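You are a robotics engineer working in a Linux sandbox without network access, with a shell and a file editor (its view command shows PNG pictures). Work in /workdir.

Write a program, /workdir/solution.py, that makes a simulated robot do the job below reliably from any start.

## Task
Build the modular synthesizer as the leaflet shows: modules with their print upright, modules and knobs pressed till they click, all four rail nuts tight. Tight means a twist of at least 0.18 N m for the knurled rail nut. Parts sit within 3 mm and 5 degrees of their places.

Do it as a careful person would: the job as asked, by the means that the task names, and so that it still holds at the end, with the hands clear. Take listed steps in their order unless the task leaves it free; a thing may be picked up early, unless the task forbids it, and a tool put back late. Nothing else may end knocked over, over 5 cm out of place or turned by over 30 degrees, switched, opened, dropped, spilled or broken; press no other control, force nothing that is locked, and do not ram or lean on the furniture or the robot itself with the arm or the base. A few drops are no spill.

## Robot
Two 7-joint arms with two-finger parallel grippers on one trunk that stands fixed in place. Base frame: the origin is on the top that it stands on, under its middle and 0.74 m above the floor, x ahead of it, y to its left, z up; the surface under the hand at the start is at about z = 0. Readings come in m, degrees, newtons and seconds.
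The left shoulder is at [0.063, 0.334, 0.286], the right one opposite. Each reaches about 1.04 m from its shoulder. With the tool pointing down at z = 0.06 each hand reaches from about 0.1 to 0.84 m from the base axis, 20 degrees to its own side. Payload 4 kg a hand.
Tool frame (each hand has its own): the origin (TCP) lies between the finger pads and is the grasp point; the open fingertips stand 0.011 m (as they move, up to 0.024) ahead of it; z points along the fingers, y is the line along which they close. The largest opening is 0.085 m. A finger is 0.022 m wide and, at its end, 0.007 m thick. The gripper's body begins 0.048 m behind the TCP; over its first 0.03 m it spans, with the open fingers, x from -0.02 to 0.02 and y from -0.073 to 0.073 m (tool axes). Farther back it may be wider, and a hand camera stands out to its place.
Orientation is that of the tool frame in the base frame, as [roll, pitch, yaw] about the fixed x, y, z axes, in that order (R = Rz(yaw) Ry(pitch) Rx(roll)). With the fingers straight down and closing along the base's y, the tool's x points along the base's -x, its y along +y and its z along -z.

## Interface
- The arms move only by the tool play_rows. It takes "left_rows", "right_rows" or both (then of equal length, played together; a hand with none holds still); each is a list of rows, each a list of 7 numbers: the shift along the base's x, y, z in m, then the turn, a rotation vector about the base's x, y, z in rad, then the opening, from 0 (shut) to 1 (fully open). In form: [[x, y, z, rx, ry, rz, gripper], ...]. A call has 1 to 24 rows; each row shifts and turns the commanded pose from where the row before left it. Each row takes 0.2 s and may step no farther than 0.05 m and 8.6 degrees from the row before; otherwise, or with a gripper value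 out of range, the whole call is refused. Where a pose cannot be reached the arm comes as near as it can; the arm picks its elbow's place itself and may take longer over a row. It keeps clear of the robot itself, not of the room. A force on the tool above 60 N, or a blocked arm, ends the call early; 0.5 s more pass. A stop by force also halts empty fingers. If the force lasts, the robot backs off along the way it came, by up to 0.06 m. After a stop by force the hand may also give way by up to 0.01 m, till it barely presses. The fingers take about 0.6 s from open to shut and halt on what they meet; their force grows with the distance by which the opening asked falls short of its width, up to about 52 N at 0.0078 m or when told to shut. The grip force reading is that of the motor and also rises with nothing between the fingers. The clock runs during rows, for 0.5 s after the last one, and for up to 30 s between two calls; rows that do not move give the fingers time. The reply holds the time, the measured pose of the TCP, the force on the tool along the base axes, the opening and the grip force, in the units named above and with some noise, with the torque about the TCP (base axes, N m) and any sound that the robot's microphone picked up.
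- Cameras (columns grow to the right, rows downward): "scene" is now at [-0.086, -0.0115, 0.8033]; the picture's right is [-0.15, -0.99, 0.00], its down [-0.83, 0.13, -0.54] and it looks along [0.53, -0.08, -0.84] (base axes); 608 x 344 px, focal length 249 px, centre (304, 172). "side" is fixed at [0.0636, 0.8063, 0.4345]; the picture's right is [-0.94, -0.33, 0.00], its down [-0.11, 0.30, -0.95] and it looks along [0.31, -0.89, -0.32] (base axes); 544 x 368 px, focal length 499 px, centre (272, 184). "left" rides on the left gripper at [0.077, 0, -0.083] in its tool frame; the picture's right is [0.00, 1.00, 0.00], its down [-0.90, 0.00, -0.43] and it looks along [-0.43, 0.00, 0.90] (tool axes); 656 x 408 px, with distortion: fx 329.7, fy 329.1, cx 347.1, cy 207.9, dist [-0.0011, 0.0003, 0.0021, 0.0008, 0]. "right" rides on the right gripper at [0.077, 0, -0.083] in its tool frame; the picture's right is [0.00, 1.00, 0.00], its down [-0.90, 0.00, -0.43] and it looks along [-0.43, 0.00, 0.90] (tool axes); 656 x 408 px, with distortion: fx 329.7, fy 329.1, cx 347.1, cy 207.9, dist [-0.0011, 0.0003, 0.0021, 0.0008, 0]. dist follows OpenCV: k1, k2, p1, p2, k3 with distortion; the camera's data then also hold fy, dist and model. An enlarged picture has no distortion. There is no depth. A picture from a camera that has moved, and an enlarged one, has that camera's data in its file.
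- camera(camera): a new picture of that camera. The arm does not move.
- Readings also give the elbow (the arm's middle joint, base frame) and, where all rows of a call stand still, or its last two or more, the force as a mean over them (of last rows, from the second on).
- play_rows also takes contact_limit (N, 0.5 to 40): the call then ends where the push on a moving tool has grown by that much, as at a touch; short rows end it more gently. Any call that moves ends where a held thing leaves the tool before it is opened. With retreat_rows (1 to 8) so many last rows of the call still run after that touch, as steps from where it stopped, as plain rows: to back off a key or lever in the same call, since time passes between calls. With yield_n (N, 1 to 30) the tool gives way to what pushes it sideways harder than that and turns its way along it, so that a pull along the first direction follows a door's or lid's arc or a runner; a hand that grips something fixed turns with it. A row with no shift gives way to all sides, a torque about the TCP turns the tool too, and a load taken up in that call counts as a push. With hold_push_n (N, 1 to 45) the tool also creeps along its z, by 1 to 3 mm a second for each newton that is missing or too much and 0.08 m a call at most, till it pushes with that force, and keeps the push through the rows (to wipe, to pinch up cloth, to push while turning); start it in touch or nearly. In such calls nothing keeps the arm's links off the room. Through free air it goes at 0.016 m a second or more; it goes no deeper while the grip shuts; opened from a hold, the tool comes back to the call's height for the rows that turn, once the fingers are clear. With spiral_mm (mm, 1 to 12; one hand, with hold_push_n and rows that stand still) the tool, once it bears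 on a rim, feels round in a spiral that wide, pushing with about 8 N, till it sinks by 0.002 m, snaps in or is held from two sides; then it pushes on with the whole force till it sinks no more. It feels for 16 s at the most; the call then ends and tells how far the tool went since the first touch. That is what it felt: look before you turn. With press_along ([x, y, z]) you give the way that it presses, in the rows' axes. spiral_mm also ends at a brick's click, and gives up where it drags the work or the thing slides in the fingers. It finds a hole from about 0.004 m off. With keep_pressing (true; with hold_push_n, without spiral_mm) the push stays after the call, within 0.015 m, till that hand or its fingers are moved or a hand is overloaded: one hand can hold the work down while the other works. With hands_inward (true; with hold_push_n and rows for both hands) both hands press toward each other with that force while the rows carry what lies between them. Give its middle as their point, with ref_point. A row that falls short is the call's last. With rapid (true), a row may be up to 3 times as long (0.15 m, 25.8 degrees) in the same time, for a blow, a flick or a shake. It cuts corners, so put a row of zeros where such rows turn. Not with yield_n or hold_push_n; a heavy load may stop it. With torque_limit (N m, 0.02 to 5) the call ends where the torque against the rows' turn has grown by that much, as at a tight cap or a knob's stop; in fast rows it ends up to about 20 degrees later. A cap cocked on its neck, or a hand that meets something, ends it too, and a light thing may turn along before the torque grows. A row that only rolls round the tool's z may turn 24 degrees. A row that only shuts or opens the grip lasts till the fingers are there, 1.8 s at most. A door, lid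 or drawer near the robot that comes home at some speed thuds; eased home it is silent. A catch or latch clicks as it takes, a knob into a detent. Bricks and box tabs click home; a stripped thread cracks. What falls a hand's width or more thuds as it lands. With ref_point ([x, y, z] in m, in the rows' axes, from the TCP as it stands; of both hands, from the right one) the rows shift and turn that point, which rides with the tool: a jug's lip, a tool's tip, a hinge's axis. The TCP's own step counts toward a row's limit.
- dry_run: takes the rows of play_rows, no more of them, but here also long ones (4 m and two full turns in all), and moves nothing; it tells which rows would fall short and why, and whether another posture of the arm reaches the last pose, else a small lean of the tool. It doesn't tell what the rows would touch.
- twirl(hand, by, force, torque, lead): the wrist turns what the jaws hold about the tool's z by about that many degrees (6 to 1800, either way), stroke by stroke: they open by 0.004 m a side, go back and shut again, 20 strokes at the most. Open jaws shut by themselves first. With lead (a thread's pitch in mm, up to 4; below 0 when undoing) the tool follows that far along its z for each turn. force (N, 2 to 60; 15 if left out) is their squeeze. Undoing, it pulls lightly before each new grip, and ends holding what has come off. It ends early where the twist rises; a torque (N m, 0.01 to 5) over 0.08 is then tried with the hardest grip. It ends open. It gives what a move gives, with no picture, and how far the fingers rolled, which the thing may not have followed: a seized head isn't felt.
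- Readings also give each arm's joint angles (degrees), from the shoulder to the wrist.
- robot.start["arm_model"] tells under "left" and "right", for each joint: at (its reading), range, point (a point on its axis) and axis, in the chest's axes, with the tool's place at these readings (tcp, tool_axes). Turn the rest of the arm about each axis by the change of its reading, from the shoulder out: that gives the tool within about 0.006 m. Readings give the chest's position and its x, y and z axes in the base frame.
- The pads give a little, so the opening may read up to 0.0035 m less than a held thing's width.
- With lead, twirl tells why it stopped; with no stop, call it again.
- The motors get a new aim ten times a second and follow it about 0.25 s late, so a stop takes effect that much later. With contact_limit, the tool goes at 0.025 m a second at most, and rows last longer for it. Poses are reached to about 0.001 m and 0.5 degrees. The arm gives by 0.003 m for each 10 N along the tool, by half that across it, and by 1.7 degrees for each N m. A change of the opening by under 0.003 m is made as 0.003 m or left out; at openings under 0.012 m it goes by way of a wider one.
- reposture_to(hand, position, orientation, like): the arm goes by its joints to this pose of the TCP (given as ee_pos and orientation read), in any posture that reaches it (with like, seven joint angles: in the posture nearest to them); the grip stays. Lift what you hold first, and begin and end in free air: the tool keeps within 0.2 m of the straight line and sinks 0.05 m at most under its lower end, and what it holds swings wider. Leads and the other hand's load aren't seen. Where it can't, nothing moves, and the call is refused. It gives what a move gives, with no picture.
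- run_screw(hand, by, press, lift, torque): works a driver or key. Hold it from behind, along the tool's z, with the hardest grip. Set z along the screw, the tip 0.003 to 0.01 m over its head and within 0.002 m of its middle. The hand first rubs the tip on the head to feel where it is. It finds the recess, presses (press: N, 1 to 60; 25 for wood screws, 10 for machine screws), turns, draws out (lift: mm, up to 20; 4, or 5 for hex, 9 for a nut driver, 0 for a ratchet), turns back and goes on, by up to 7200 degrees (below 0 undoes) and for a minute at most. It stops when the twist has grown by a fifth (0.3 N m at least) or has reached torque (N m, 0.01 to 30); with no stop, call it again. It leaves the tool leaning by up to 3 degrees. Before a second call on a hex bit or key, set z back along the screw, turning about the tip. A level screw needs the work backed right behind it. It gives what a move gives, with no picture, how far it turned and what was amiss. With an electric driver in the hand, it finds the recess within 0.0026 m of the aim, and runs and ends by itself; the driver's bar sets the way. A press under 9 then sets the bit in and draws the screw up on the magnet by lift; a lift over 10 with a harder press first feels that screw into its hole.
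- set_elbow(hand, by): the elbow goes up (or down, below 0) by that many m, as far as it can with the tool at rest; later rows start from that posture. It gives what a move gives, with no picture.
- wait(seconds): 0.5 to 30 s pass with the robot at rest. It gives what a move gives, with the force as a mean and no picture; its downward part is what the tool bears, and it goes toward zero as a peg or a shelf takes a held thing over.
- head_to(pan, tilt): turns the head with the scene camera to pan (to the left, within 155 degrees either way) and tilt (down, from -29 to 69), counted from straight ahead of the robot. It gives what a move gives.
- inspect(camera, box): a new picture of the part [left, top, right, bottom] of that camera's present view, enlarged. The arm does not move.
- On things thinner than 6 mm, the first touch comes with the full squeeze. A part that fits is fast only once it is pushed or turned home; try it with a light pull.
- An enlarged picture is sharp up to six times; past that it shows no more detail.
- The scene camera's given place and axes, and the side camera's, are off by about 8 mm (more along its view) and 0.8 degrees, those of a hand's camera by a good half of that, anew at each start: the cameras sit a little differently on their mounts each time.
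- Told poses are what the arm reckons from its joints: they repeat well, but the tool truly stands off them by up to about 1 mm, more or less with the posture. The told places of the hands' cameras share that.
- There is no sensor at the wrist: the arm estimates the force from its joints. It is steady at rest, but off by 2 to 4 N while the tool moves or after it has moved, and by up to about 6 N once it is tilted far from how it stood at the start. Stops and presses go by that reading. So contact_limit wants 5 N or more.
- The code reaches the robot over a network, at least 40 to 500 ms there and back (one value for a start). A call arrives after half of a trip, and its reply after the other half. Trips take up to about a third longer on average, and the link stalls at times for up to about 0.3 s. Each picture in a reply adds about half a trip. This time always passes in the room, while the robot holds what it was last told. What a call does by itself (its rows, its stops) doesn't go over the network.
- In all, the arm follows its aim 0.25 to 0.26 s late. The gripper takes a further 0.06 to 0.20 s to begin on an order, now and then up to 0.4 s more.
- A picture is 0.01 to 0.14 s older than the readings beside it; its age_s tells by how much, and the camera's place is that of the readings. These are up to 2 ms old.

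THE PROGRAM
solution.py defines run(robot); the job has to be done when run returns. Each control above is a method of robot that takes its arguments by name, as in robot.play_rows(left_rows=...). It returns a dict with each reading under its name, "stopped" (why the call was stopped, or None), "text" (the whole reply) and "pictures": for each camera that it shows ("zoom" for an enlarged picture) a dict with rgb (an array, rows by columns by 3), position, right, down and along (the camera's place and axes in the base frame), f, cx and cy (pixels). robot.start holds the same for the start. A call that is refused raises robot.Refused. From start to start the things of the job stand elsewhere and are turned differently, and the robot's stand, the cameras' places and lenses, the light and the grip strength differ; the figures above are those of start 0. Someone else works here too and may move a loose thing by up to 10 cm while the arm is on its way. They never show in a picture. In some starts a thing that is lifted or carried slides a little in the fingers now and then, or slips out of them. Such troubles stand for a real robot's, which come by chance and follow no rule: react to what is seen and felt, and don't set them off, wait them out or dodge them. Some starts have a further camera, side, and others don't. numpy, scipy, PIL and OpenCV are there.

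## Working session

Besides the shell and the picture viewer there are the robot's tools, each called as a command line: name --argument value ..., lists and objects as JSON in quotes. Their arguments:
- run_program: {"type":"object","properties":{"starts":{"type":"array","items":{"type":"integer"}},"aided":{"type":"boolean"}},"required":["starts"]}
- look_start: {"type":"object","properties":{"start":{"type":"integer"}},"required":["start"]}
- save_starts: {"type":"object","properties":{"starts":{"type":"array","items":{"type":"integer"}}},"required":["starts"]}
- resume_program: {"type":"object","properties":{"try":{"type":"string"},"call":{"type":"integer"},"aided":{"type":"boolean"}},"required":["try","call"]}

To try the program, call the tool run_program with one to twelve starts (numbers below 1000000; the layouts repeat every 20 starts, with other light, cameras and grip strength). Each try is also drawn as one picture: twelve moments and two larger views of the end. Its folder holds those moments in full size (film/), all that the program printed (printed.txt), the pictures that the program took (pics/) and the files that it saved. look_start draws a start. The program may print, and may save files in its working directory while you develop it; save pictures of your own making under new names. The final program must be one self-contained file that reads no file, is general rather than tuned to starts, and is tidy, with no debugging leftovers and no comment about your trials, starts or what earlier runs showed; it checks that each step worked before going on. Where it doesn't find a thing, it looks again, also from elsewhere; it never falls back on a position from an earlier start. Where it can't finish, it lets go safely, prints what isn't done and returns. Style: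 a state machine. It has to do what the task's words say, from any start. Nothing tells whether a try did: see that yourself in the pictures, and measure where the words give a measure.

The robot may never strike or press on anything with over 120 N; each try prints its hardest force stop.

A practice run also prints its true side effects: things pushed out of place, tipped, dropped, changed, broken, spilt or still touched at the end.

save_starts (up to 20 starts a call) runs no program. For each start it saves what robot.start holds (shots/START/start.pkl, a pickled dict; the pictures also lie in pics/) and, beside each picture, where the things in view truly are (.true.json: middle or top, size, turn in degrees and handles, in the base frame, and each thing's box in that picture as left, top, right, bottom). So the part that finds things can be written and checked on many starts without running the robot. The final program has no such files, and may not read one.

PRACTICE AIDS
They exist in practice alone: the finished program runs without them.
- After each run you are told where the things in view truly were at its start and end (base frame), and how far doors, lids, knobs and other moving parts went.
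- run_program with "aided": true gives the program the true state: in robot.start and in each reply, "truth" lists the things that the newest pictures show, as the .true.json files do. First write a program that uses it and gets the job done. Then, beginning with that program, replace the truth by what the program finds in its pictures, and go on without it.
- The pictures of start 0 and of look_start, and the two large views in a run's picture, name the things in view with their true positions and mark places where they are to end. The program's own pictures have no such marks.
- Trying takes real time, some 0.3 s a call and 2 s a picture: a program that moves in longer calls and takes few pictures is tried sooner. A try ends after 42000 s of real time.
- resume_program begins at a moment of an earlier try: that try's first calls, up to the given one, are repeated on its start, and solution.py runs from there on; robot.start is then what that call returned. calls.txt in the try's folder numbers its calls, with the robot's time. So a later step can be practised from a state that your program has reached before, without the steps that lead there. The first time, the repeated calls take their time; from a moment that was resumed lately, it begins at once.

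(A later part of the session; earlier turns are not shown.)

```bash
cd /workdir; cat src/h_*.py
```

```text
# ---------------------------------------------------------------- the job

State = enum.Enum("State", "LOCATE CALIBRATE SURVEY CHOOSE SEARCH FIND PLAN APPROACH GRASP STAGE ALIGN SEAT PRESS "
                           "TIGHTEN RELEASE CHECK RECOVER LEAVE END")

HEAD_POSES = ((0, 55), (-25, 55), (25, 55), (0, 40), (-45, 60), (45, 60))
CALIBRATION_STATIONS = ((0, 180, 0, 0.34), (-0.06, 90, 0, 0.22), (0.06, 90, 0, 0.22), (0, 180, 22, 0.26),
                        (0.06, 270, 0, 0.22), (-0.06, 270, 0, 0.22))
SURVEY_SPOTS = ((0.09, 0), (0.11, 0.33), (-0.13, 0.33), (-0.13, -0.33), (0.11, -0.33), (0.06, -0.56), (-0.14, -0.56))
PRESS_FORCES = (15, 25, 35, 45, 45)
NUT_PITCH, NUT_TURNS, NUT_TORQUES = 0.001, 6.0, (0.38, 0.3, 0.24)
MEASURED, UNTANGLE_HEIGHT = 2.0, 0.22
MOST_TROUBLES, MOST_SEARCHES, MOST_STEPS = 50, 5, 900


class Job:
    """The state machine. Each state is the method of its name, and gives the next state."""

    def __init__(self, robot):
        self.rig = Rig(robot)
        self.bench = Bench([hand.shoulder for hand in self.rig.hands])
        self.case = self.bench.case
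        self.planner = Planner(self.rig, self.bench)
        self.uncalibrated = [self.rig.right, self.rig.left]
        self.head_poses = list(HEAD_POSES)
        self.surveyed = False
        self.troubles = self.searches = self.misfits = 0
        self.thing = self.hand = self.hold = self.grip = self.place = self.goal = self.last_seen = None
        self.direct = self.clicked = False

    def run(self, state=State.LOCATE):
        for step in itertools.count():
            if step == MOST_STEPS:
                state = State.LEAVE
            if state is State.END:
                return
            try:
                state = getattr(self, state.name.lower())()
            except Trouble as trouble:
                print(f"{state.name.lower()}: {trouble}")
                self.troubles += 1
                state = State.RECOVER if self.troubles < MOST_TROUBLES else State.LEAVE

    # moving

    def load(self):
        """Points on what the working hand holds, in the tool's frame."""
        return np.zeros((0, 3)) if self.grip is None else apply(inverse(self.grip), self.thing.part.shape())

    def try_travel(self, hand, pose):
        """Brings a hand through free air to a pose, if there is a way. The other hand goes to rest first."""
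        if self.rig.working not in (None, hand):
            self.park(self.rig.working)
        self.rig.working = hand
        self.untangle(hand)
        way = next((way for way in self.planner.routes(hand, pose, self.load()) if hand.can_follow(way)), None)
        if way is not None:
            hand.move(way, rest=3)
            hand.raise_elbow()
        return way is not None

    def travel(self, hand, pose):
        if not self.try_travel(hand, pose):
            raise Trouble(f"the {hand.name} hand has no way there")

    def park(self, hand):
        """Brings a hand to rest, in the arm's plain posture."""
        if not self.try_travel(hand, hand.rest):
            hand.follow([shifted(hand.pose, Z * max(0.0, hand.rest[2, 3] - hand.pose[2, 3]))])
            hand.reposture(hand.rest)
        self.untangle(hand)
        self.rig.working = None

    def untangle(self, hand):
        """Gives an arm its plain posture back, high over the table, where it has wound itself up."""
        if not hand.raise_elbow():
            high = shifted(hand.pose, Z * max(0.0, UNTANGLE_HEIGHT - hand.pose[2, 3]))
            hand.move([high, self.planner.within_reach(hand, high)])
            hand.reposture(hand.pose)

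    def back_off(self, hand, height=0.05):
        reply = hand.shift(height * way_up(hand.pose), step=0.031, rest=2)
        if reply["stopped"]:
            raise Trouble(f"the {hand.name} hand was stopped: {reply['stopped']}")

    def look_down(self, point, distance, yaws=(180,), leans=(22,), hands=None):
        """A whole picture of the table round a point, by the nearer hand that gets there; None if none does."""
        hands = hands or sorted(self.rig.hands, key=lambda hand: np.linalg.norm(point - hand.shoulder)
                                - 0.12 * (hand is self.rig.working))
        for hand, yaw, lean in itertools.product(hands, yaws, leans):
            pose = self.planner.within_reach(hand, hand.camera_at(point, distance, pointing(yaw, lean), (0.53, 0.38)))
            if self.planner.ease(hand, pose) > 0 and self.try_travel(hand, pose):
                if self.grip is None and hand.opening < FULL_OPENING:
                    hand.set_opening(FULL_OPENING)
                return hand.look()
        return None

    # getting to know the table

    def locate(self):
        """Finds the case roughly with the head's camera."""
        for hand in self.rig.hands:
            self.rig.working = None
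            self.park(hand)
        if not self.head_poses:
            return State.LEAVE
        pan, tilt = self.head_poses.pop(0)
        self.rig.call("head_to", pan=pan, tilt=tilt)
        found = self.case.spot(self.rig.scene(), (0.4, 0), 0.55, 0.006)
        if not found:
            raise Trouble("the case was not seen")
        self.case.pose = found[0]
        self.bench.place_mat(flat(found[0][0, 3] + 0.06, found[0][1, 3], MAT_TOP))
        return State.CALIBRATE if self.uncalibrated else State.SURVEY

    def calibrate(self):
        """Looks at the empty case from several sides to learn where a hand's camera truly sits."""
        hand, sightings = self.uncalibrated[0], []
        for along, yaw, lean, distance in CALIBRATION_STATIONS:
            target = apply(self.case.pose, (0, 0, CASE_RAIL_TOP)) - along * Y
            pose = self.planner.within_reach(hand, hand.camera_at(target, distance, pointing(yaw, lean), (0.53, 0.42)))
            if not self.try_travel(hand, pose):
                continue
            view = hand.look(self.case.outline() if sightings else None, 0.005)
            fit = sight_empty_case(view, self.case, not sightings)
            if fit.share > 0.6:
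                sightings.append((view, fit.pose))
                hand.mount, self.case.pose = solve_mount(self.case, sightings)
        if len(sightings) < 4:
            raise Trouble(f"the {hand.name} camera did not see the case well")
        self.uncalibrated.remove(hand)
        return State.CALIBRATE if self.uncalibrated else State.SURVEY

    def survey(self):
        """Maps the mat, what stands round it, and the loose parts."""
        self.bench.place_mat(flat(self.case.pose[0, 3] + 0.06, self.case.pose[1, 3], MAT_TOP))
        views = [self.look_down(apply(self.bench.mat, (x, y, 0)), 0.36, (180, 150, 210)) for x, y in SURVEY_SPOTS]
        views = [view for view in views if view]
        self.bench.fit_mat(views)
        for view in views:
            self.bench.take_in(view)
        self.surveyed = True
        return State.CHOOSE

    def choose(self):
        """Picks a loose part for the leaflet's next step."""
        self.thing = None
        self.place = next((place for place in self.case.places if place.filled and not place.fast), None)
        if self.place:
            return State.TIGHTEN
        if not self.case.open_places():
            return State.LEAVE
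        self.bench.loose = [thing for thing in self.bench.loose if self.case.open_places(thing.part)]
        part = self.case.open_places()[0].part
        things = [thing for thing in self.bench.things(part) if thing.failures < 8]
        if not things:
            return State.SEARCH
        self.thing = min(things, key=lambda thing: 0.7 * thing.failures - thing.score
                         + 0.3 * np.linalg.norm(thing.middle - self.case.pose[:3, 3]))
        self.misfits = 0
        return State.FIND

    def search(self):
        """Looks over the table and the case again, from other sides each time, till the next part shows."""
        if self.searches == MOST_SEARCHES:
            return State.LEAVE
        part = self.case.open_places()[0].part
        yaw, lean = ((180, 22), (100, 5), (260, 5), (140, 35), (220, -5))[self.searches]
        self.searches += 1
        if self.searches > 1:
            self.bench.mistaken.clear()
        self.bench.loose = [thing for thing in self.bench.loose if thing.failures < 8]
        spots = [apply(self.bench.mat, (x, y, 0)) for x in (-0.2, -0.04, 0.13) for y in np.arange(-0.56, 0.57, 0.28)]
        near = self.case.pose[:3, 3] if self.last_seen is None else self.last_seen
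        for spot in sorted(spots, key=lambda spot: np.linalg.norm(spot - near)):
            view = self.look_down(spot, 0.3, (yaw, 180), (lean, 10))
            if view:
                self.bench.take_in(view, on_case=True)
            if self.bench.things(part):
                break
        return State.CHOOSE

    # taking a part

    def find(self):
        """Looks at the chosen part from close by, to learn just how it lies."""
        thing, part = self.thing, self.thing.part
        stations = self.planner.stations(thing, self.rig.hands)
        hand = next((hand for hand, pose in stations[:8] if self.try_travel(hand, pose)), None)
        if hand is None:
            raise Trouble(f"no camera gets near the {part.name}")
        if hand.opening < 0.06:
            hand.set_opening(FULL_OPENING)
        self.last_seen = thing.middle
        self.bench.take_in(hand.look())
        if thing not in self.bench.loose:
            return State.CHOOSE
        blockers, floors = self.bench.blockers(thing), self.bench.floors(thing.middle)
        views = [hand.look(thing.outline(), 0.022)]
        fit = part.measure(views, thing.pose, blockers, floors)
        if part.in_doubt(fit) and fit.share > 0.38:
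            for pose in self.planner.side_steps(hand, fit.pose):
                if self.try_travel(hand, pose):
                    views.append(hand.look(apply(fit.pose, part.shape(0.05)), 0.022))
                    fit = part.measure(views, fit.pose, blockers, floors)
                    break
        if fit.share < 0.5 or (part in MODULES and not part.has_colour(views[0], fit.pose)):
            self.bench.doubt(thing, views[0].eye)
            return State.CHOOSE
        if thing.fitted_at and part.is_at(fit.pose, self.case.pose @ thing.fitted_at.pose):
            thing.fitted_at.filled = thing.fitted_at.fast = True
            self.bench.loose.remove(thing)
            return State.CHOOSE
        thing.pose, thing.score, thing.symmetry, thing.fitted_at = fit.pose, MEASURED, part.symmetry, None
        if part is KNOB and tilt_of(fit.pose) < 20:
            turned = KNOB.turned_to_pointer(views[-1], fit.pose)
            if turned is not None:
                thing.pose, thing.symmetry = turned, (0,)
            elif len(thing.poor_eyes) < 2:
                thing.poor_eyes.append(views[0].eye)
                return State.FIND
        return State.PLAN

    def plan(self):
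        plans = (self.planner.grasp(self.thing, tight, lean) for tight, lean in ((False, False), (True, False), (True, True)))
        plan = next(filter(None, plans), None)
        if plan is None:
            self.thing.score = 1.0
            raise Trouble(f"there is no room to take the {self.thing.part.name}")
        self.hand, self.hold, self.direct = plan.hand, plan.hold, plan.direct
        return State.APPROACH

    def approach(self):
        """Brings the open fingers over the part and checks that it is still there."""
        hand, thing = self.hand, self.thing
        tool = thing.pose @ self.hold.grip
        thing.tried.append((hand, tool))
        self.travel(hand, shifted(tool, HOVER * way_up(tool)))
        hand.set_opening(self.hold.opening)
        view = hand.look(thing.outline(), 0.012)
        fit = thing.part.refine(view, thing.pose, self.bench.blockers(thing))
        if fit.share < 0.4 or (self.hold.straight and fit.doubt > 0.0012):
            thing.score = 1.0
            raise Trouble(f"the {thing.part.name} is not where it was")
        thing.pose = fit.pose
        return State.GRASP

    def grasp(self):
        hand, thing, hold = self.hand, self.thing, self.hold
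        tool = thing.pose @ hold.grip
        above = shifted(tool, HOVER * 0.7 * way_up(tool))
        hand.move([above], 0.01, 3)
        hand.settle(above)
        reply = hand.shift(tool[:3, 3] - hand.pose[:3, 3], step=0.004, rest=2, contact_limit=10)
        if np.linalg.norm(hand.pose[:3, 3] - tool[:3, 3]) > 0.003:
            raise Trouble(f"the fingers did not get down to the {thing.part.name}: {reply['stopped']}")
        hand.set_opening(0)
        if not hand.holds(hold.width):
            hand.set_opening(hold.opening)
            raise Trouble(f"the fingers did not close on the {thing.part.name}")
        miss = inverse(tool) @ hand.pose
        self.grip = hold.grip @ frame(turn(Y, np.degrees(miss[0, 2])), miss[:3, 3] * [1, 0, 1])
        self.bench.loose.remove(thing)
        self.lift(0.035)
        return State.ALIGN if self.direct else State.STAGE

    def lift(self, height):
        reply = self.hand.shift(height * Z, step=0.012, rest=2)
        if reply["stopped"] or not self.hand.holds(self.hold.width):
            raise Trouble(f"the {self.thing.part.name} was not lifted: {reply['stopped']}")

    def sight_load(self):
        """Sees how the held part sits in the fingers now."""
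        hand, part = self.hand, self.thing.part
        if not hand.holds(self.hold.width):
            raise Trouble(f"the {part.name} is no longer held")
        view = hand.look(apply(hand.pose, self.load()), 0.012)
        fit = part.in_hand(view, self.grip, self.hold)
        if fit.share > 0.35:
            self.grip = inverse(fit.pose) @ view.tool
        return fit

    def stage(self):
        """Sets the held part on a free spot of the mat, from where it can be taken better."""
        hand, thing, hold = self.hand, self.thing, self.hold
        self.sight_load()
        relief = self.bench.relief()
        takers = self.planner.fitting_holds(thing, relief)
        _, tool = self.planner.staging(hand, thing, self.grip, hold, relief, takers, hand.pose[:3, 3])
        if tool is None:
            raise Trouble(f"there is no room to set the {thing.part.name} down")
        planned = tool @ inverse(self.grip)
        self.travel(hand, shifted(tool, 0.02 * Z))
        self.sight_load()
        lowest = apply(hand.pose, self.load())[:, 2].min() - apply(planned, thing.part.shape())[:, 2].min()
        hand.shift(-Z * min(lowest + 0.0005, 0.021), step=0.003, rest=2, contact_limit=11)
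        self.let_go()
        return State.FIND

    def put_down(self):
        """Lowers the held part onto what lies under it."""
        points = np.vstack([self.load(), tool_shape(self.hold.opening, self.hold.width)])
        self.hand.shift(-Z * max(0.0, self.bench.relief().gap(apply(self.hand.pose, points))), step=0.004, contact_limit=14)
        self.let_go()

    def let_go(self):
        """Opens the hand over the table, and notes the part where it is left."""
        thing = self.thing
        thing.pose, thing.score = self.hand.pose @ inverse(self.grip), 1.0
        thing.poor_eyes, thing.tried, thing.stagings = [], [], thing.stagings + 1
        self.hand.set_opening(self.hold.opening)
        self.grip = None
        self.bench.loose.append(thing)
        self.back_off(self.hand)

    # fitting it

    def held_blocks(self, tool):
        return [] if self.grip is None else [block.moved(tool @ inverse(self.grip)) for block in self.thing.part.blocks]

    def sight_case(self, hand):
        """Sees anew where the case stands; where it has been moved, looks for it from higher up."""
        view = hand.look(self.case.outline(), 0.0)
        fit = self.case.refine(view, self.case.pose, self.held_blocks(view.tool))
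        if fit.share < 0.45:
            view = self.look_down(self.case.pose[:3, 3], 0.36, (tool_yaw(hand.pose), 180), (10,), [hand])
            guesses = [self.case.pose] + (self.case.spot(view, self.case.pose[:2, 3], 0.16) if view else [])
            fits = [self.case.refine(view, guess, self.held_blocks(view.tool), 0.012, 3) for guess in guesses if view]
            fit = max([Fit(self.case.pose)] + fits, key=lambda fit: fit.share)
        if fit.share < 0.45:
            raise Trouble("the case was not seen")
        moved = np.abs(apply(fit.pose, RAIL.marks) - apply(self.case.pose, RAIL.marks)).max()
        self.case.pose = fit.pose
        return moved

    def align(self):
        """Holds the part over its place, and sees both in the same camera."""
        hand, thing, part = self.hand, self.thing, self.thing.part
        for _ in range(4):
            _, self.place, goal = self.planner.delivery(hand, part, thing.symmetry, self.grip, self.hold, self.bench.relief())
            if self.place is None:
                return State.STAGE
            seat = inverse(self.case.pose) @ goal
            self.travel(hand, shifted(goal @ self.grip, part.overlook * Z))
            self.sight_load()
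            self.sight_case(hand)
            self.goal = self.case.pose @ seat
            if np.abs(self.offsets(part.overlook)).max() < 0.004:
                return State.SEAT
        raise Trouble(f"the {part.name} did not come to rest over its place")

    def offsets(self, height):
        """How far the held part's marks are from where they belong, at that height over its place."""
        marks = self.thing.part.marks
        return apply(self.hand.pose @ inverse(self.grip), marks) - apply(self.goal, marks) - height * Z

    def height(self):
        return float(self.offsets(0)[:, 2].mean())

    def seat(self):
        """Lowers the part till it bears, and checks that it went in."""
        hand, part = self.hand, self.thing.part
        entry = shifted(self.goal @ self.grip, part.entry * Z)
        hand.move([entry], 0.01, 3)
        for _ in range(7):
            if np.abs(self.offsets(part.entry)[:, :2]).max() < 0.0005:
                break
            hand.move(sweep(hand.pose, entry, 0, [0.6]), 0.01, 3)
        text = hand.shift(-Z * (self.height() + 0.001), step=0.003, contact_limit=6)["text"]
        low, high = part.bearing
        text += hand.push(7, -Z, **({"spiral_mm": 4} if part.lying_height and self.height() > high else {}))["text"]
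        if not (low < self.height() < high and hand.holds(self.hold.width)):
            raise Trouble(f"the {part.name} did not go into its place")
        self.clicked = "snap" in text
        return State.RELEASE if part in (RAIL, NUT) else State.PRESS

    def press(self):
        """Pushes harder by steps till the part clicks."""
        for force in PRESS_FORCES:
            self.clicked = self.clicked or "snap" in self.hand.push(force, -Z)["text"]
        if not self.clicked:
            raise Trouble(f"the {self.thing.part.name} did not click")
        return State.RELEASE

    def release(self):
        """Eases the push off before the fingers open."""
        hand, place = self.hand, self.place
        hand.push(3, -Z, 4)
        hand.set_opening(self.hold.width + RELEASE)
        self.grip = None
        place.filled, place.fast, place.turns = True, place.part is not NUT, 0.0
        return State.CHECK if place.fast else State.TIGHTEN

    def tighten(self):
        """Turns a nut further down its stud, till it takes the torque at the thread's end."""
        hand, place = self.hand, self.place
        if place.turns > NUT_TURNS + 2 * len(NUT_TORQUES):
            return State.LEAVE
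        self.reach_nut()
        torque = NUT_TORQUES[int(np.clip((place.turns - NUT_TURNS) // 2, 0, len(NUT_TORQUES) - 1))]
        reply, turns = hand.twirl(np.clip(NUT_TURNS + 1 - place.turns, 1, 5), torque, NUT_PITCH * (place.turns < NUT_TURNS))
        place.turns += turns
        if "rose to the torque" in reply["text"]:
            place.fast = place.turns > NUT_TURNS - 1
            if not place.fast:
                place.turns = max(place.turns - abs(hand.twirl(-0.5, 0.5, -NUT_PITCH)[1]), 0.0)
                raise Trouble(f"the {place.label} jammed on its stud")
        elif reply["stopped"] or turns < 0.1:
            raise Trouble(f"the {place.label} did not turn: {reply['stopped']}")
        return State.CHECK if place.fast else State.TIGHTEN

    def reach_nut(self):
        """Sets the open fingers evenly round the nut on its stud."""
        hand, place = self.hand, self.place
        nut = place.pose @ frame(None, Z * NUT_PITCH * max(NUT_TURNS - place.turns, 0))
        tool = self.planner.twirling(hand, self.case.pose @ nut)
        if np.linalg.norm(hand.pose[:3, 3] - tool[:3, 3]) > 0.012:
            self.travel(hand, shifted(tool, 0.05 * Z))
            hand.set_opening(NUT.width + 0.012)
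            self.sight_case(hand)
            if not self.case.shows_fitted(hand.look(tool[:3, 3], 0.04), place, self.case.pose @ nut):
                self.reopen(place)
                raise Trouble(f"the {place.label} is not on its stud")
            tool = self.planner.twirling(hand, self.case.pose @ nut)
            hand.follow([tool], 0.004, contact_limit=10)
        hand.move([tool], 0.01, 3)
        hand.settle(tool, angle=0.5)

    def check(self):
        """Draws the hand up and sees that the part stayed in its place; else it is looked for as a loose one."""
        hand, place = self.hand, self.place
        self.back_off(hand, 0.06)
        self.sight_case(hand)
        goal = self.case.pose @ place.pose
        if not self.case.shows_fitted(hand.look(apply(goal, place.part.shape(0.05)), 0.03), place, goal):
            self.reopen(place).fitted_at = place
            raise Trouble(f"the {place.label} does not show in its place")
        self.searches = 0
        return State.CHOOSE

    def reopen(self, place):
        place.filled = place.fast = False
        self.thing = Thing(place.part, self.case.pose @ place.pose, MEASURED)
        self.bench.loose.append(self.thing)
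        return self.thing

    # when something went wrong

    def recover(self):
        """Gets the hand clear, and goes on from what is in it and under it."""
        if not self.surveyed:
            return State.LOCATE
        hand = self.rig.working or self.hand or self.rig.right
        if self.thing:
            self.thing.failures += 1
        if self.grip is not None and hand.holds(self.hold.width):
            self.misfits += 1
            if self.misfits > 4:
                self.put_down()
                return State.CHOOSE
            self.lift(0.04)
            return State.ALIGN if self.direct and self.misfits < 3 else State.STAGE
        lost, self.grip = self.grip is not None, None
        if lost:
            hand.set_opening(self.hold.opening)
        self.last_seen = hand.pose[:3, 3] * [1, 1, 0]
        if lost or hand.pose[2, 3] < 0.2:
            self.back_off(hand)
            view = self.look_down(self.last_seen, 0.3, (tool_yaw(hand.pose), 180), (10, 22), [hand])
            if view:
                self.bench.take_in(view, on_case=True)
        return State.CHOOSE

    def leave(self):
        """Lets go of anything still held, clears both hands away and tells what is not done."""
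        try:
            if self.grip is not None:
                self.put_down()
            if self.rig.working:
                self.park(self.rig.working)
        except Trouble as trouble:
            print(f"leave: {trouble}")
        missing = [place.label for place in self.case.places if not place.fast]
        print("Not done: " + ", ".join(missing) if missing else "The synthesizer is built.")
        return State.END


def run(robot):
    Job(robot).run()
```

```bash
cd /workdir; cat src/e_*.py src/g_*.py; cat dev.sh mk.sh w/hooks.py w/util.py
```

```text
# ---------------------------------------------------------------- what stands on the table

MAT_HALF, MAT_GREY = (0.18, 0.45), (0.1768, 0.4465)
MAT_SURROUNDS, TABLE_END = 0.17, -0.72
CLOTH_HEIGHT, RACK_HEIGHT = 0.11, 0.45
LEAFLET_HALF, LEAFLET_HEIGHT, LEAFLET_LEAN, LEAFLET_GAP = 0.21, 0.3, 26, 0.02


class Relief:
    """A map of the height of things, to keep the tool clear of them."""

    CELL, CORNER, SHAPE = 0.002, np.array([-0.3, -1.2]), (650, 1200)

    def __init__(self, blocks, ground):
        height = np.zeros(self.SHAPE, np.float32)
        for corners in sorted((block.surface(1.0) for block in blocks), key=lambda points: points[:, 2].max()):
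            cells = np.rint((corners[:, :2] - self.CORNER) / self.CELL).astype(np.int32)
            cv2.fillConvexPoly(height, cv2.convexHull(cells[:, ::-1]), float(corners[:, 2].max()))
        self.maps = {0: np.maximum(height, ground)}

    @classmethod
    def cells(cls):
        return cls.CORNER + np.stack(np.indices(cls.SHAPE), axis=-1) * cls.CELL

    def height(self, points, margin=0):
        """The greatest height within so many cells of each point."""
        if margin not in self.maps:
            disc = cv2.getStructuringElement(cv2.MORPH_ELLIPSE, (2 * margin + 1,) * 2)
            self.maps[margin] = cv2.dilate(self.maps[0], disc)
        index = np.clip(np.rint((points[..., :2] - self.CORNER) / self.CELL).astype(int), 0, np.array(self.SHAPE) - 1)
        return self.maps[margin][index[..., 0], index[..., 1]]

    def gap(self, points, margin=0, floor=0.0):
        return float(np.min(points[..., 2] - np.maximum(self.height(points, margin), floor)))

    def hides(self, eye, points, margin=0):
        line_of_sight = points[..., None, :] + (eye - points)[..., None, :] * np.linspace(0, 0.9, 90)[:, None]
        return np.any(self.height(line_of_sight, margin) > line_of_sight[..., 2] + 0.002, axis=-1)


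class Thing:
    """A loose part; the score tells how sure its sighting is.

    It keeps the camera places that showed it poorly, and the (hand, pose) with which it was tried.
    """

    def __init__(self, part, pose, score):
        self.part, self.pose, self.score = part, pose, score
        self.symmetry = part.symmetry
        self.failures = self.stagings = 0
        self.fitted_at = None
        self.poor_eyes, self.tried = [], []

    @property
    def middle(self):
        return apply(self.pose, self.part.middle)

    def blocks(self):
        return [block.moved(self.pose) for block in self.part.blocks]

    def outline(self):
        return apply(self.pose, self.part.shape(0.05))

    def covers(self, point):
        return min(block.distance(point) for block in self.blocks()) < 0.004


def mat_edges(eye):
    return rectangle(-MAT_GREY[0], MAT_GREY[0], -MAT_GREY[1], MAT_GREY[1], 0, -WOOD, 0.008)


def leaflet_edges(eye):
    end, up = LEAFLET_HALF * Y, 0.2 * turn(Y, LEAFLET_LEAN) @ Z
    return line(end, end + up, Y, ANY, 0.005) + line(-end, up - end, -Y, ANY, 0.005) + line(-end, end, -X, ANY, 0.02)


def cloth_mask(view):
    """Above zero where a picture shows the blue-green cloth, below zero where it shows something else."""
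    red, green, blue = np.moveaxis(cv2.GaussianBlur(view.rgb, (0, 0), 1), 2, 0)
    cloth = (np.minimum(green, blue) - red > 0.12 * green + 0.01) & (np.abs(green - blue) < 0.3 * np.maximum(green, blue))
    cloth = cv2.morphologyEx(np.uint8(cloth), cv2.MORPH_OPEN, np.ones((5, 5), np.uint8))
    return np.float32(cv2.morphologyEx(cloth, cv2.MORPH_CLOSE, np.ones((21, 21), np.uint8))) - 0.5


class Bench:
    """What is known of the table: the mat, the case, the loose parts and what else is in the way."""

    def __init__(self, shoulders):
        self.case = Case()
        self.mat = np.eye(4)
        self.loose = []
        self.mistaken = []
        self.columns = [Drum(0.055, 0, 0.35, flat(x, y)) for x, y in [(0, 0)] + [s[:2] for s in shoulders]]
        self.ground = self.cloth = np.zeros(Relief.SHAPE, np.float32)

    def place_mat(self, pose, views=()):
        """Sets the mat, the leaflet behind it, and the cloth and the clothes rack on its right."""
        self.mat = pose
        cells = Relief.cells()
        local = apply(inverse(pose), np.dstack([cells, 0 * cells[..., 0]]))
        middle, half = self.leaflet_span(views)
        behind = local[..., 0] - MAT_HALF[0] - LEAFLET_GAP + 0.004
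        leaflet = np.clip(behind / np.tan(np.radians(LEAFLET_LEAN - 3)), 0, LEAFLET_HEIGHT)
        leaflet *= (np.abs(local[..., 1] - middle) < half) & (behind < 0.25)
        mat = MAT_TOP * np.all(np.abs(local[..., :2]) < MAT_HALF, axis=-1)
        self.ground = np.float32(np.maximum.reduce([leaflet, mat, RACK_HEIGHT * (local[..., 1] < TABLE_END)]))
        cloth = self.carve(cells[::2, ::2], views) * (np.abs(local[::2, ::2, 1]) > MAT_HALF[1])
        self.cloth = np.float32(cloth.repeat(2, axis=0).repeat(2, axis=1))

    def leaflet_span(self, views):
        """The leaflet's middle along the mat and half its width, with more room where it does not show well."""
        guesses = [self.mat @ flat(MAT_HALF[0] + LEAFLET_GAP, y, -MAT_TOP) for y in np.arange(-0.12, 0.121, 0.015)]
        fit = max((fit_pose(views, leaflet_edges, guess, (0.003, 0.01, 0, 0, 1, 1), (), (0.01, 0.005, 0.003))
                   for guess in guesses), key=lambda fit: fit.share)
        if fit.share < 0.55:
            return 0.0, LEAFLET_HALF + 0.08
        return apply(inverse(self.mat), fit.pose[:3, 3])[1], LEAFLET_HALF + 0.005

    @staticmethod
    def carve(cells, views):
        """The height up to which every picture of a place shows cloth there."""
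        height = np.zeros(cells.shape[:2])
        masks = [cloth_mask(view) for view in views]
        for z in np.arange(0.01, CLOTH_HEIGHT + 0.001, 0.01) if views else ():
            points = np.dstack([cells, np.full(cells.shape[:2], z)])
            votes = np.array([view.sample(view.project(points), mask) for view, mask in zip(views, masks)])
            maybe = votes.max(axis=0) > 0
            votes = votes[:, maybe] * np.array([view.sees(points[maybe]) for view in views])
            maybe[maybe] = (votes.max(axis=0) > 0) & (votes.min(axis=0) >= 0)
            height[ndimage.binary_opening(maybe, iterations=3)] = z
        return height

    def fit_mat(self, views):
        blockers = self.case.blocks()
        pose = search_pose(views, mat_edges, self.mat, 0.13, 0, blockers)
        pose = search_pose(views, mat_edges, pose, 0.012, 2, blockers)
        fit = fit_pose(views, mat_edges, pose, (0.005, 0.005, 0, 0, 0, 1), blockers, (0.005, 0.003))
        if fit.share < 0.25:
            raise Trouble("the mat's edges were not seen")
        self.place_mat(fit.pose, views)

    def relief(self, without=None, least_reach=0.0, lean=False):
        """A lean relief leaves out doubtful sightings and the cloth's soft outside."""
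        blocks = self.columns + self.case.blocks()
        for thing in self.loose:
            if thing is not without and thing.part.reach > least_reach and thing.score > (0.7 if lean else 0.3):
                blocks += thing.blocks()
        cloth = cv2.erode(self.cloth, np.ones((13, 13), np.uint8)) * 0.8 if lean else self.cloth
        return Relief(blocks, np.maximum(self.ground, cloth))

    def beyond_mat(self, point):
        return float(np.max(np.abs(apply(inverse(self.mat), point)[:2]) - MAT_HALF))

    def over_case(self, point, margin=0.0):
        x, y, _ = np.abs(apply(inverse(self.case.pose), point))
        return x < self.case.half_length + margin and y < self.case.half_width + margin

    def floors(self, point):
        """The heights on which a part near that point may rest."""
        beyond = self.beyond_mat(point)
        floors = [z for z, there in ((0.0, beyond > -0.02), (MAT_TOP, beyond < 0.02)) if there]
        if self.over_case(point, 0.01):
            floors = floors * (not self.over_case(point, -0.015)) + [MAT_TOP + DECK]
        return floors

    def things(self, part):
        return [thing for thing in self.loose if thing.part is part]

    def blockers(self, without=None):
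        return self.case.blocks() + [b for thing in self.loose if thing is not without for b in thing.blocks()]

    def doubt(self, thing, eye):
        """Notes that a close look did not show the thing; the second time it counts as something else."""
        thing.poor_eyes.append(eye)
        thing.score = min(thing.score, 1.0) * 0.7
        if len(thing.poor_eyes) >= 2 + (thing.stagings > 0):
            self.loose.remove(thing)
            self.mistaken.append(thing)

    def take_in(self, view, on_case=False):
        """Brings the loose parts up to date with a picture; on_case also looks for them on top of the case."""
        centre = view.on_plane(np.array([view.width, view.height]) / 2, MAT_TOP)[:2]
        radius = min(1.1 * (view.eye[2] - MAT_TOP), 0.42)
        parts = list(dict.fromkeys(place.part for place in self.case.open_places()))
        for part in parts:
            screen = self.relief(least_reach=part.reach * 1.001 if part.reach < 0.05 else 1.0)
            found = []
            for score, pose in part.sightings(view, centre, radius):
                middle = apply(pose, part.middle)
                floor = self.floors(middle)[0] if len(self.floors(middle)) == 1 else MAT_TOP
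                if floor < MAT_TOP:
                    pose = shifted(pose, (middle - view.eye) * (floor - MAT_TOP) / (middle - view.eye)[2])
                if self.beyond_mat(middle) < MAT_SURROUNDS and not screen.hides(view.eye, apply(pose, part.middle), 1):
                    found.append(Thing(part, pose, score * (0.8 if self.beyond_mat(middle) > 0.07 else 1)))
            if on_case:
                found += self.strays(view, part)
            self.merge(part, found, view, screen)

    def strays(self, view, part):
        """Parts that lie on top of the case, out of their places."""
        fitted = [Thing(place.part, self.case.pose @ place.pose, 0) for place in self.case.places
                  if place.filled and (place.part is part or place.part.lying_height)]
        floor = MAT_TOP + min(DECK, self.case.open_places(part)[0].pose[2, 3] + 0.012)
        found = [Thing(part, pose, 0.8 * score) for score, pose in part.sightings(view, self.case.pose[:2, 3], 0.18, floor)]
        return [thing for thing in found if self.over_case(thing.middle)
                and not any(other.covers(thing.middle) for other in fitted)]

    def merge(self, part, found, view, screen):
        """Matches sightings with known things, and keeps as many as may be there."""
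        unseen, seen = self.things(part), []
        for new in sorted(found, key=lambda thing: -thing.score):
            if any(other.covers(new.middle) for other in seen + self.mistaken if other.part is part):
                continue
            if part is KNOB and any(nut.covers(new.middle) for nut in self.things(NUT)):
                continue
            old = next((thing for thing in unseen if thing.covers(new.middle)), None)
            if old is None:
                self.loose.append(new)
            else:
                unseen.remove(old)
                has_moved = np.linalg.norm((new.middle - old.middle)[:2]) > 0.02 and view.sees(new.outline()).all()
                if has_moved or (old.score <= 1.5 and new.score > 0.9 * old.score):
                    old.pose = new.pose
                old.score = new.score if has_moved else max(old.score, new.score)
            seen.append(old or new)
        for thing in unseen:
            if view.sees(thing.middle + circle(0, 0, 0, 0.03, ANY, 8).points).all() and not screen.hides(view.eye, thing.middle, 4):
                thing.score = min(thing.score, 1.0) * 0.6
        room = len(self.case.open_places(part)) + 1
        for thing in sorted(self.things(part), key=lambda thing: -thing.score)[room:]:
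            self.loose.remove(thing)


# ---------------------------------------------------------------- the cameras' mounts

def sight_empty_case(view, case, first):
    """The case's pose in a picture of a camera whose mount is only roughly known."""
    guesses = case.spot(view, case.pose[:2, 3], 0.15) if first else [case.pose]
    fits = [Fit(case.pose)]
    for guess in guesses:
        pose = search_pose([view], case.edges, guess, 0.008 if first else 0.016, 3, rise=0.02 if first else 0.004)
        fits.append(fit_pose([view], case.edges, pose, (0.01, 0.01, 0.01, 1.5, 1.5, 3), reaches=(0.003, 0.002, 0.001)))
    return max(fits, key=lambda fit: fit.share)


def solve_mount(case, sightings):
    """The camera's true place on the hand and the case's pose, from the case as seen in several pictures."""
    traces = [(view, traces_for([view], case.edges, pose, 0.001)[0]) for view, pose in sightings]
    peaks = [trace.peaks() for _, trace in traces]
    start = on_mat(sightings[0][1])
    slack = np.concatenate([[0.008] * 3, [0.015] * 3, [0.02, 0.02, 0.0003, 0.001, 0.001, 0.05],
                            ([0.0002] * 3 + [0.0006] * 3) * len(sightings)])

    def misses(change):
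        parts = (change * slack).reshape(-1, 6)
        mount, placed = NOMINAL_MOUNT @ nudge(parts[0]), start @ nudge(parts[1])
        return np.concatenate([
            (trace.offset_of(view.project(apply(placed, trace.edges.points), view.tool @ mount @ nudge(play)))
             - offsets)[found] for (view, trace), (offsets, found), play in zip(traces, peaks, parts[2:])])

    change = np.zeros(len(slack))
    for width in (30, 2, 0.7):
        change = least_squares(lambda c: np.concatenate([robust(misses(c), width), 0.7 * c]), change, max_nfev=12).x
    if np.abs(change[12:]).max() > 6:
        raise Trouble("the pictures of the case disagree")
    parts = (change * slack).reshape(-1, 6)
    return NOMINAL_MOUNT @ nudge(parts[0]), on_mat(start @ nudge(parts[1]))


def on_mat(pose):
    return flat(pose[0, 3], pose[1, 3], MAT_TOP, yaw_of(pose))
#!/bin/bash
# dev.sh ["python lines"]: builds the logging version
cd /workdir; cat src/[a-z]_*.py w/snap.py w/hooks.py > solution.py; for a in "$@"; do echo "$a" >> solution.py; done
python -m py_compile solution.py && rm -rf __pycache__
#!/bin/bash
cat "$@" > /workdir/solution.py

import sys as _sys, time as _time, traceback as _tb, builtins as _bi
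_N=[0]; _LOG=open('log.txt','w',buffering=1); _T0=_time.time(); VERBOSE=False; RESUME=None; STOP=lambda job,state:False
def log(*a): _bi.print(*a,file=_LOG)
def print(*a): log('!!',*a); _bi.print(*a) if 'done' in a[0] or 'built' in a[0] else 0
def mm(p): return '['+' '.join('%.1f'%(1000*x) for x in np.ravel(p))+']'
def ps(p): return mm(p[:3,3])+' yaw %.2f tilt %.2f'%(yaw_of(p),tilt_of(p))
def dp(d): return mm(d[:3,3])+str(np.round(Rotation.from_matrix(d[:3,:3]).as_rotvec(degrees=True),2))
_call=Rig.call
def _logged(self,control,**a):
    try: r=_call(self,control,**a)
    except Trouble as e:
        _N[0]+=1; log('   REFUSED',e); raise
    _N[0]+=1
    if control in('play_rows','twirl','wait','reposture_to','set_elbow'):
        h='left' if 'left_rows' in a or a.get('hand')=='left' else 'right'
        extra=[x for x in r['text'].split('\n') if x and not x.startswith(('left_','right_','chest','head','clock','left joints','right joints','stopped'))]
        opt={k:v for k,v in a.items() if not k.endswith('_rows') and k not in('hand','press_along')}
        n=len(a.get(h+'_rows',[]))
        if control=='set_elbow': extra.append(np.int32(r[h+'_joint angles']))
        if control=='reposture_to': opt={}; extra.append(np.int32(r[h+'_joint angles']))
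        if control=='set_elbow': opt={}; extra=extra[-1:]
        if extra or opt or VERBOSE or r['stopped']: log(f"   [{_N[0]} t{r['clock']}] {h[0]} {control[:5]}{n} {opt} p{mm(r[h+'_ee_pos'])} o{r[h+'_orientation']} F{r[h+'_ft_force']} w{r[h+'_gripper_width']} {(r['stopped'] or '').replace('the force on the tool changed by as much as was asked','TOUCH').split('; the commanded')[0][:150]} {extra or ''}")
        if r.get('pictures') and not _N[0]%50: log('   pictures in reply',list(r['pictures']))
    if control=='dry_run' and 'would fall' in r['text']: log(f'   [{_N[0]}] dry:',r['text'][:170].replace('\n',' '))
    return r
Rig.call=_logged
_look=Hand.look
def _look2(self,*a,**k):
    v=_look(self,*a,**k); v.n=_N[0]; v.tag=_sys._getframe(1).f_code.co_name
    cv2.imwrite('v%04d.png'%v.n,(v.rgb[:,:,::-1]*255+.5).astype(np.uint8))
    _pk.dump(dict(n=v.n,tag=v.tag,hand=self.name,focal=v.focal,centre=v.centre,pose=v.pose,tool=v.tool,mount=self.mount,width=self.width),open('views.pkl','ab'))
    return v
Hand.look=_look2
_LAST=['']; _fp=fit_pose
def fit_pose(views,model,pose,*a,**k):
    f=_fp(views,model,pose,*a,**k)
    if _sys._getframe(1).f_code.co_name=='shows_fitted': _LAST[0]=dp(inverse(pose)@f.pose)+' share %.2f'%f.share
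    return f
def _wrap(cls,name,show):
    f=getattr(cls,name)
    def g(self,*a,**k):
        t=_time.process_time(); r=f(self,*a,**k); t=_time.process_time()-t
        try: log('   ',name,show(self,r,*a,**k),'(%.1fs)'%t if t>3 else '')
        except Exception as e: log('   ',name,'logerr',repr(e))
        return r
    setattr(cls,name,g)
for _c in (Module,Rail,RoundPart): _wrap(_c,'measure',lambda s,f,V,g,*a:'v%s %s %s share %.2f'%([v.n for v in V],s.name,ps(f.pose),f.share))
_wrap(Part,'refine',lambda s,f,v,p,*a:'v%d moved %s yaw %.2f share %.2f'%(v.n,mm(f.pose[:3,3]-p[:3,3]),wrap(yaw_of(f.pose)-yaw_of(p)),f.share))
_wrap(Part,'in_hand',lambda s,f,v,g,h:'v%d %s share %.2f'%(v.n,dp(inverse(frame(v.tool[:3,:3],apply(v.tool@inverse(g),h.point)))@f.pose@g@frame(None,apply(inverse(g),h.point))),f.share))
_wrap(Case,'refine',lambda s,f,v,p,*a:'case v%d %s moved %s yaw %.2f share %.2f doubt %.2f'%(v.n,ps(f.pose),mm(f.pose[:3,3]-p[:3,3]),wrap(yaw_of(f.pose)-yaw_of(p)),f.share,f.doubt*1000))
_wrap(Case,'shows_fitted',lambda s,r,v,p,g:'v%d %s %s'%(v.n,p.label,r)+' '+_LAST[0])
_wrap(Planner,'grasp',lambda s,p,t,*k:str(k or '')+'None' if p is None else '%s cost %.1f direct %s lean %.0f yaw %.0f'%(p.hand.name,p.cost,p.direct,lean_of(t.pose@p.hold.grip),tool_yaw(t.pose@p.hold.grip)))
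_wrap(Bench,'take_in',lambda s,r,v,**k:'v%d '%v.n+' '.join('%s%.1f(%d,%d)'%(t.part.name[:2],t.score,*t.middle[:2]*1000) for t in s.loose))
def _state(name):
    f=getattr(Job,name)
    def g(self):
        st=State[name.upper()]; dump_job(self,st,_N[0])
        extra=''
        if name=='find': extra=self.thing.part.name+' '+mm(self.thing.middle)
        if name in('press','tighten','release') and self.grip is not None: extra='offsets '+mm(self.offsets(0))
        if name=='seat': extra=self.place.label+' offsets '+mm(self.offsets(self.thing.part.overlook))
        if name=='choose': extra=' '.join('%s elbow %.2f j%s'%(h.name[0],h.reading('elbow')[2],np.int32(h.reading('joint angles'))) for h in [self.rig.working] if h)
        log('%s [%d t%.0f real %.0f] %s'%(name.upper(),_N[0],self.rig.readings['clock'],_time.time()-_T0,extra))
        if STOP(self,st): return State.END
        r=f(self)
        if name=='calibrate': log('    case',ps(self.case.pose),[dp(inverse(NOMINAL_MOUNT)@h.mount) for h in self.rig.hands])
        return r
    setattr(Job,name,g)
for _s in State:
    if _s.name!='END': _state(_s.name.lower())
def run(robot):
    try:
        if RESUME:
            job,st,n=load_job('/workdir/runs/'+RESUME[0],RESUME[1],RESUME[2] if len(RESUME)>2 else None,robot); assert n==RESUME[1],n
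            _N[0]=n; job.rig.readings=robot.start; job.run(st)
        else: Job(robot).run()
    except Exception:
        log(_tb.format_exc()); raise
import pickle,sys,glob
for f in sorted(glob.glob('/workdir/src/[a-z]_*.py')): exec(compile(open(f).read(),f,'exec'))
exec(open('/workdir/w/snap.py').read())
np.set_printoptions(precision=4,suppress=True,linewidth=200)
NOM=frame(np.array([[0,-.90283,-.43],[1,0,0],[0,-.43,.90283]]),(0.0769,0,-0.083))
def told(p): return frame(Rotation.from_matrix(np.array([p['right'],p['down'],p['along']]).T).as_matrix(),p['position'])
def draw(view,edges,img=None,k=2,col=(0,255,0)):
    if img is None: img=cv2.resize((view.rgb[:,:,::-1]*255).astype(np.uint8),None,fx=k,fy=k,interpolation=cv2.INTER_CUBIC)
    P=edges.points if hasattr(edges,'points') else edges
    for u in view.project(P): cv2.circle(img,(int((u[0]+.5)*k*16-8),int((u[1]+.5)*k*16-8)),16,col,-1,cv2.LINE_AA,4)
    return img
def grid(ims,cols,W=None,name='/workdir/w/a.png'):
    if W: ims=[cv2.resize(i,(W,int(W*i.shape[0]/i.shape[1])),interpolation=cv2.INTER_AREA) for i in ims]
    h=max(i.shape[0] for i in ims); w=max(i.shape[1] for i in ims)
    ims=[np.pad(i,((0,h-i.shape[0]),(0,w-i.shape[1]),(0,0))) for i in ims]
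    while len(ims)%cols: ims.append(np.zeros_like(ims[0]))
    cv2.imwrite(name,np.vstack([np.hstack(ims[i:i+cols]) for i in range(0,len(ims),cols)]))
def fit_dims(views,model,d0,free,pose=np.eye(4),reaches=(.002,.001,.0006),blockers=()):
    """model(d,eye)->Edges with constant count per view"""
    x=np.zeros(len(free))
    def D(x):
        d=dict(d0)
        for k,v in zip(free,x): d[k]=d0[k]+v*(1e-3 if not k.startswith('a') else 1)
        return d
    for reach in reaches:
        T=[]
        for v in views:
            eye=apply(inverse(pose),v.eye); e=model(D(x),eye); keep=v.sees(apply(pose,e.points),blockers,margin=5)
            if keep.sum()>3: t=Trace(v,e[keep],pose,reach); T.append((v,eye,keep,t)+t.peaks())
        def res(x): return np.concatenate([robust((t.offset_of(v.project(apply(pose,model(D(x),eye).points[keep])))-off)[found],max(.7,.3*reach*t.scale)) for v,eye,keep,t,off,found in T]+[x*.02])
        R=least_squares(res,x,max_nfev=30); x=R.x
    d=D(x); print({k:round(float(d[k])*(1000 if not k.startswith('a') else 1),2) for k in free},'med',round(np.median(abs(R.fun)),3),len(R.fun))
    return d
def ln(a,b,o,t,n=12): return line(a,b,o,t,np.linalg.norm(np.subtract(a,b))/(n+.5))
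def rc(x0,x1,y0,y1,z,t): return ln((x0,y0,z),(x1,y0,z),-Y,t)+ln((x0,y1,z),(x1,y1,z),Y,t)+ln((x0,y0,z),(x0,y1,z),-X,t)+ln((x1,y0,z),(x1,y1,z),X,t)
def rectify(view,pose,z,x0,x1,y0,y1,res=.0002):
    xs,ys=np.meshgrid(np.arange(x0,x1,res),np.arange(y1,y0,-res))
    im=(view.colours(apply(pose,np.stack([xs,ys,0*xs+z],-1)))[:,:,::-1]*255).astype(np.uint8).copy()
    for t in np.arange(np.ceil(x0*100),x1*100): c=int((t/100-x0)/res); cv2.line(im,(c,0),(c,8),(0,255,255)); cv2.putText(im,'%d'%(t*10),(c+2,18),0,.35,(0,255,255))
    for t in np.arange(np.ceil(y0*100),y1*100): c=int((y1-t/100)/res); cv2.line(im,(0,c),(8,c),(0,255,255)); cv2.putText(im,'%d'%(t*10),(10,c+4),0,.35,(0,255,255))
    return im
def rundir(n):
    return sorted(glob.glob('/workdir/runs/%03d_*'%n))[-1]
def load_views(d):
    out={}; f=open(d+'/views.pkl','rb')
    while True:
        try: m=pickle.load(f)
        except EOFError: break
        im=cv2.imread(d+'/v%04d.png'%m['n'])
        if im is None: continue
        v=View(dict(rgb=im[:,:,::-1],f=m['focal'][0],cx=m['centre'][0]+.5,cy=m['centre'][1]+.5),m['pose'],[b.moved(m['tool']) for b in finger_blocks(m['width'],.0015)])
        v.tool=m['tool']; v.tag=m['tag']; v.n=m['n']; v.meta=m; out[m['n']]=v
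    return out
def truth(s):
    import json
    th={}
    for f in glob.glob(f'/workdir/shots/{s%20}/pics/*.true.json'):
        for t in json.load(open(f))['things']: th[(t['name'],tuple(t['centre']))]=t
    return list(th.values())
import re
def closeups(pattern='runs/012_*'):
    out=[]
    for d in sorted(glob.glob(pattern)):
        V=load_views(d); s=int(d.split('start')[1]); T=truth(s)
        for l in open(d+'/log.txt'):
            if l.startswith('closeup'):
                n=int(l.split()[1]); P=eval(l[l.index('['):])
                t=min(T,key=lambda t:np.linalg.norm(np.subtract(t['centre'],P)))
                out.append((s,V[n],t))
    return out
def bgr(v): return np.ascontiguousarray((v.rgb[:,:,::-1]*255).astype(np.uint8))
```

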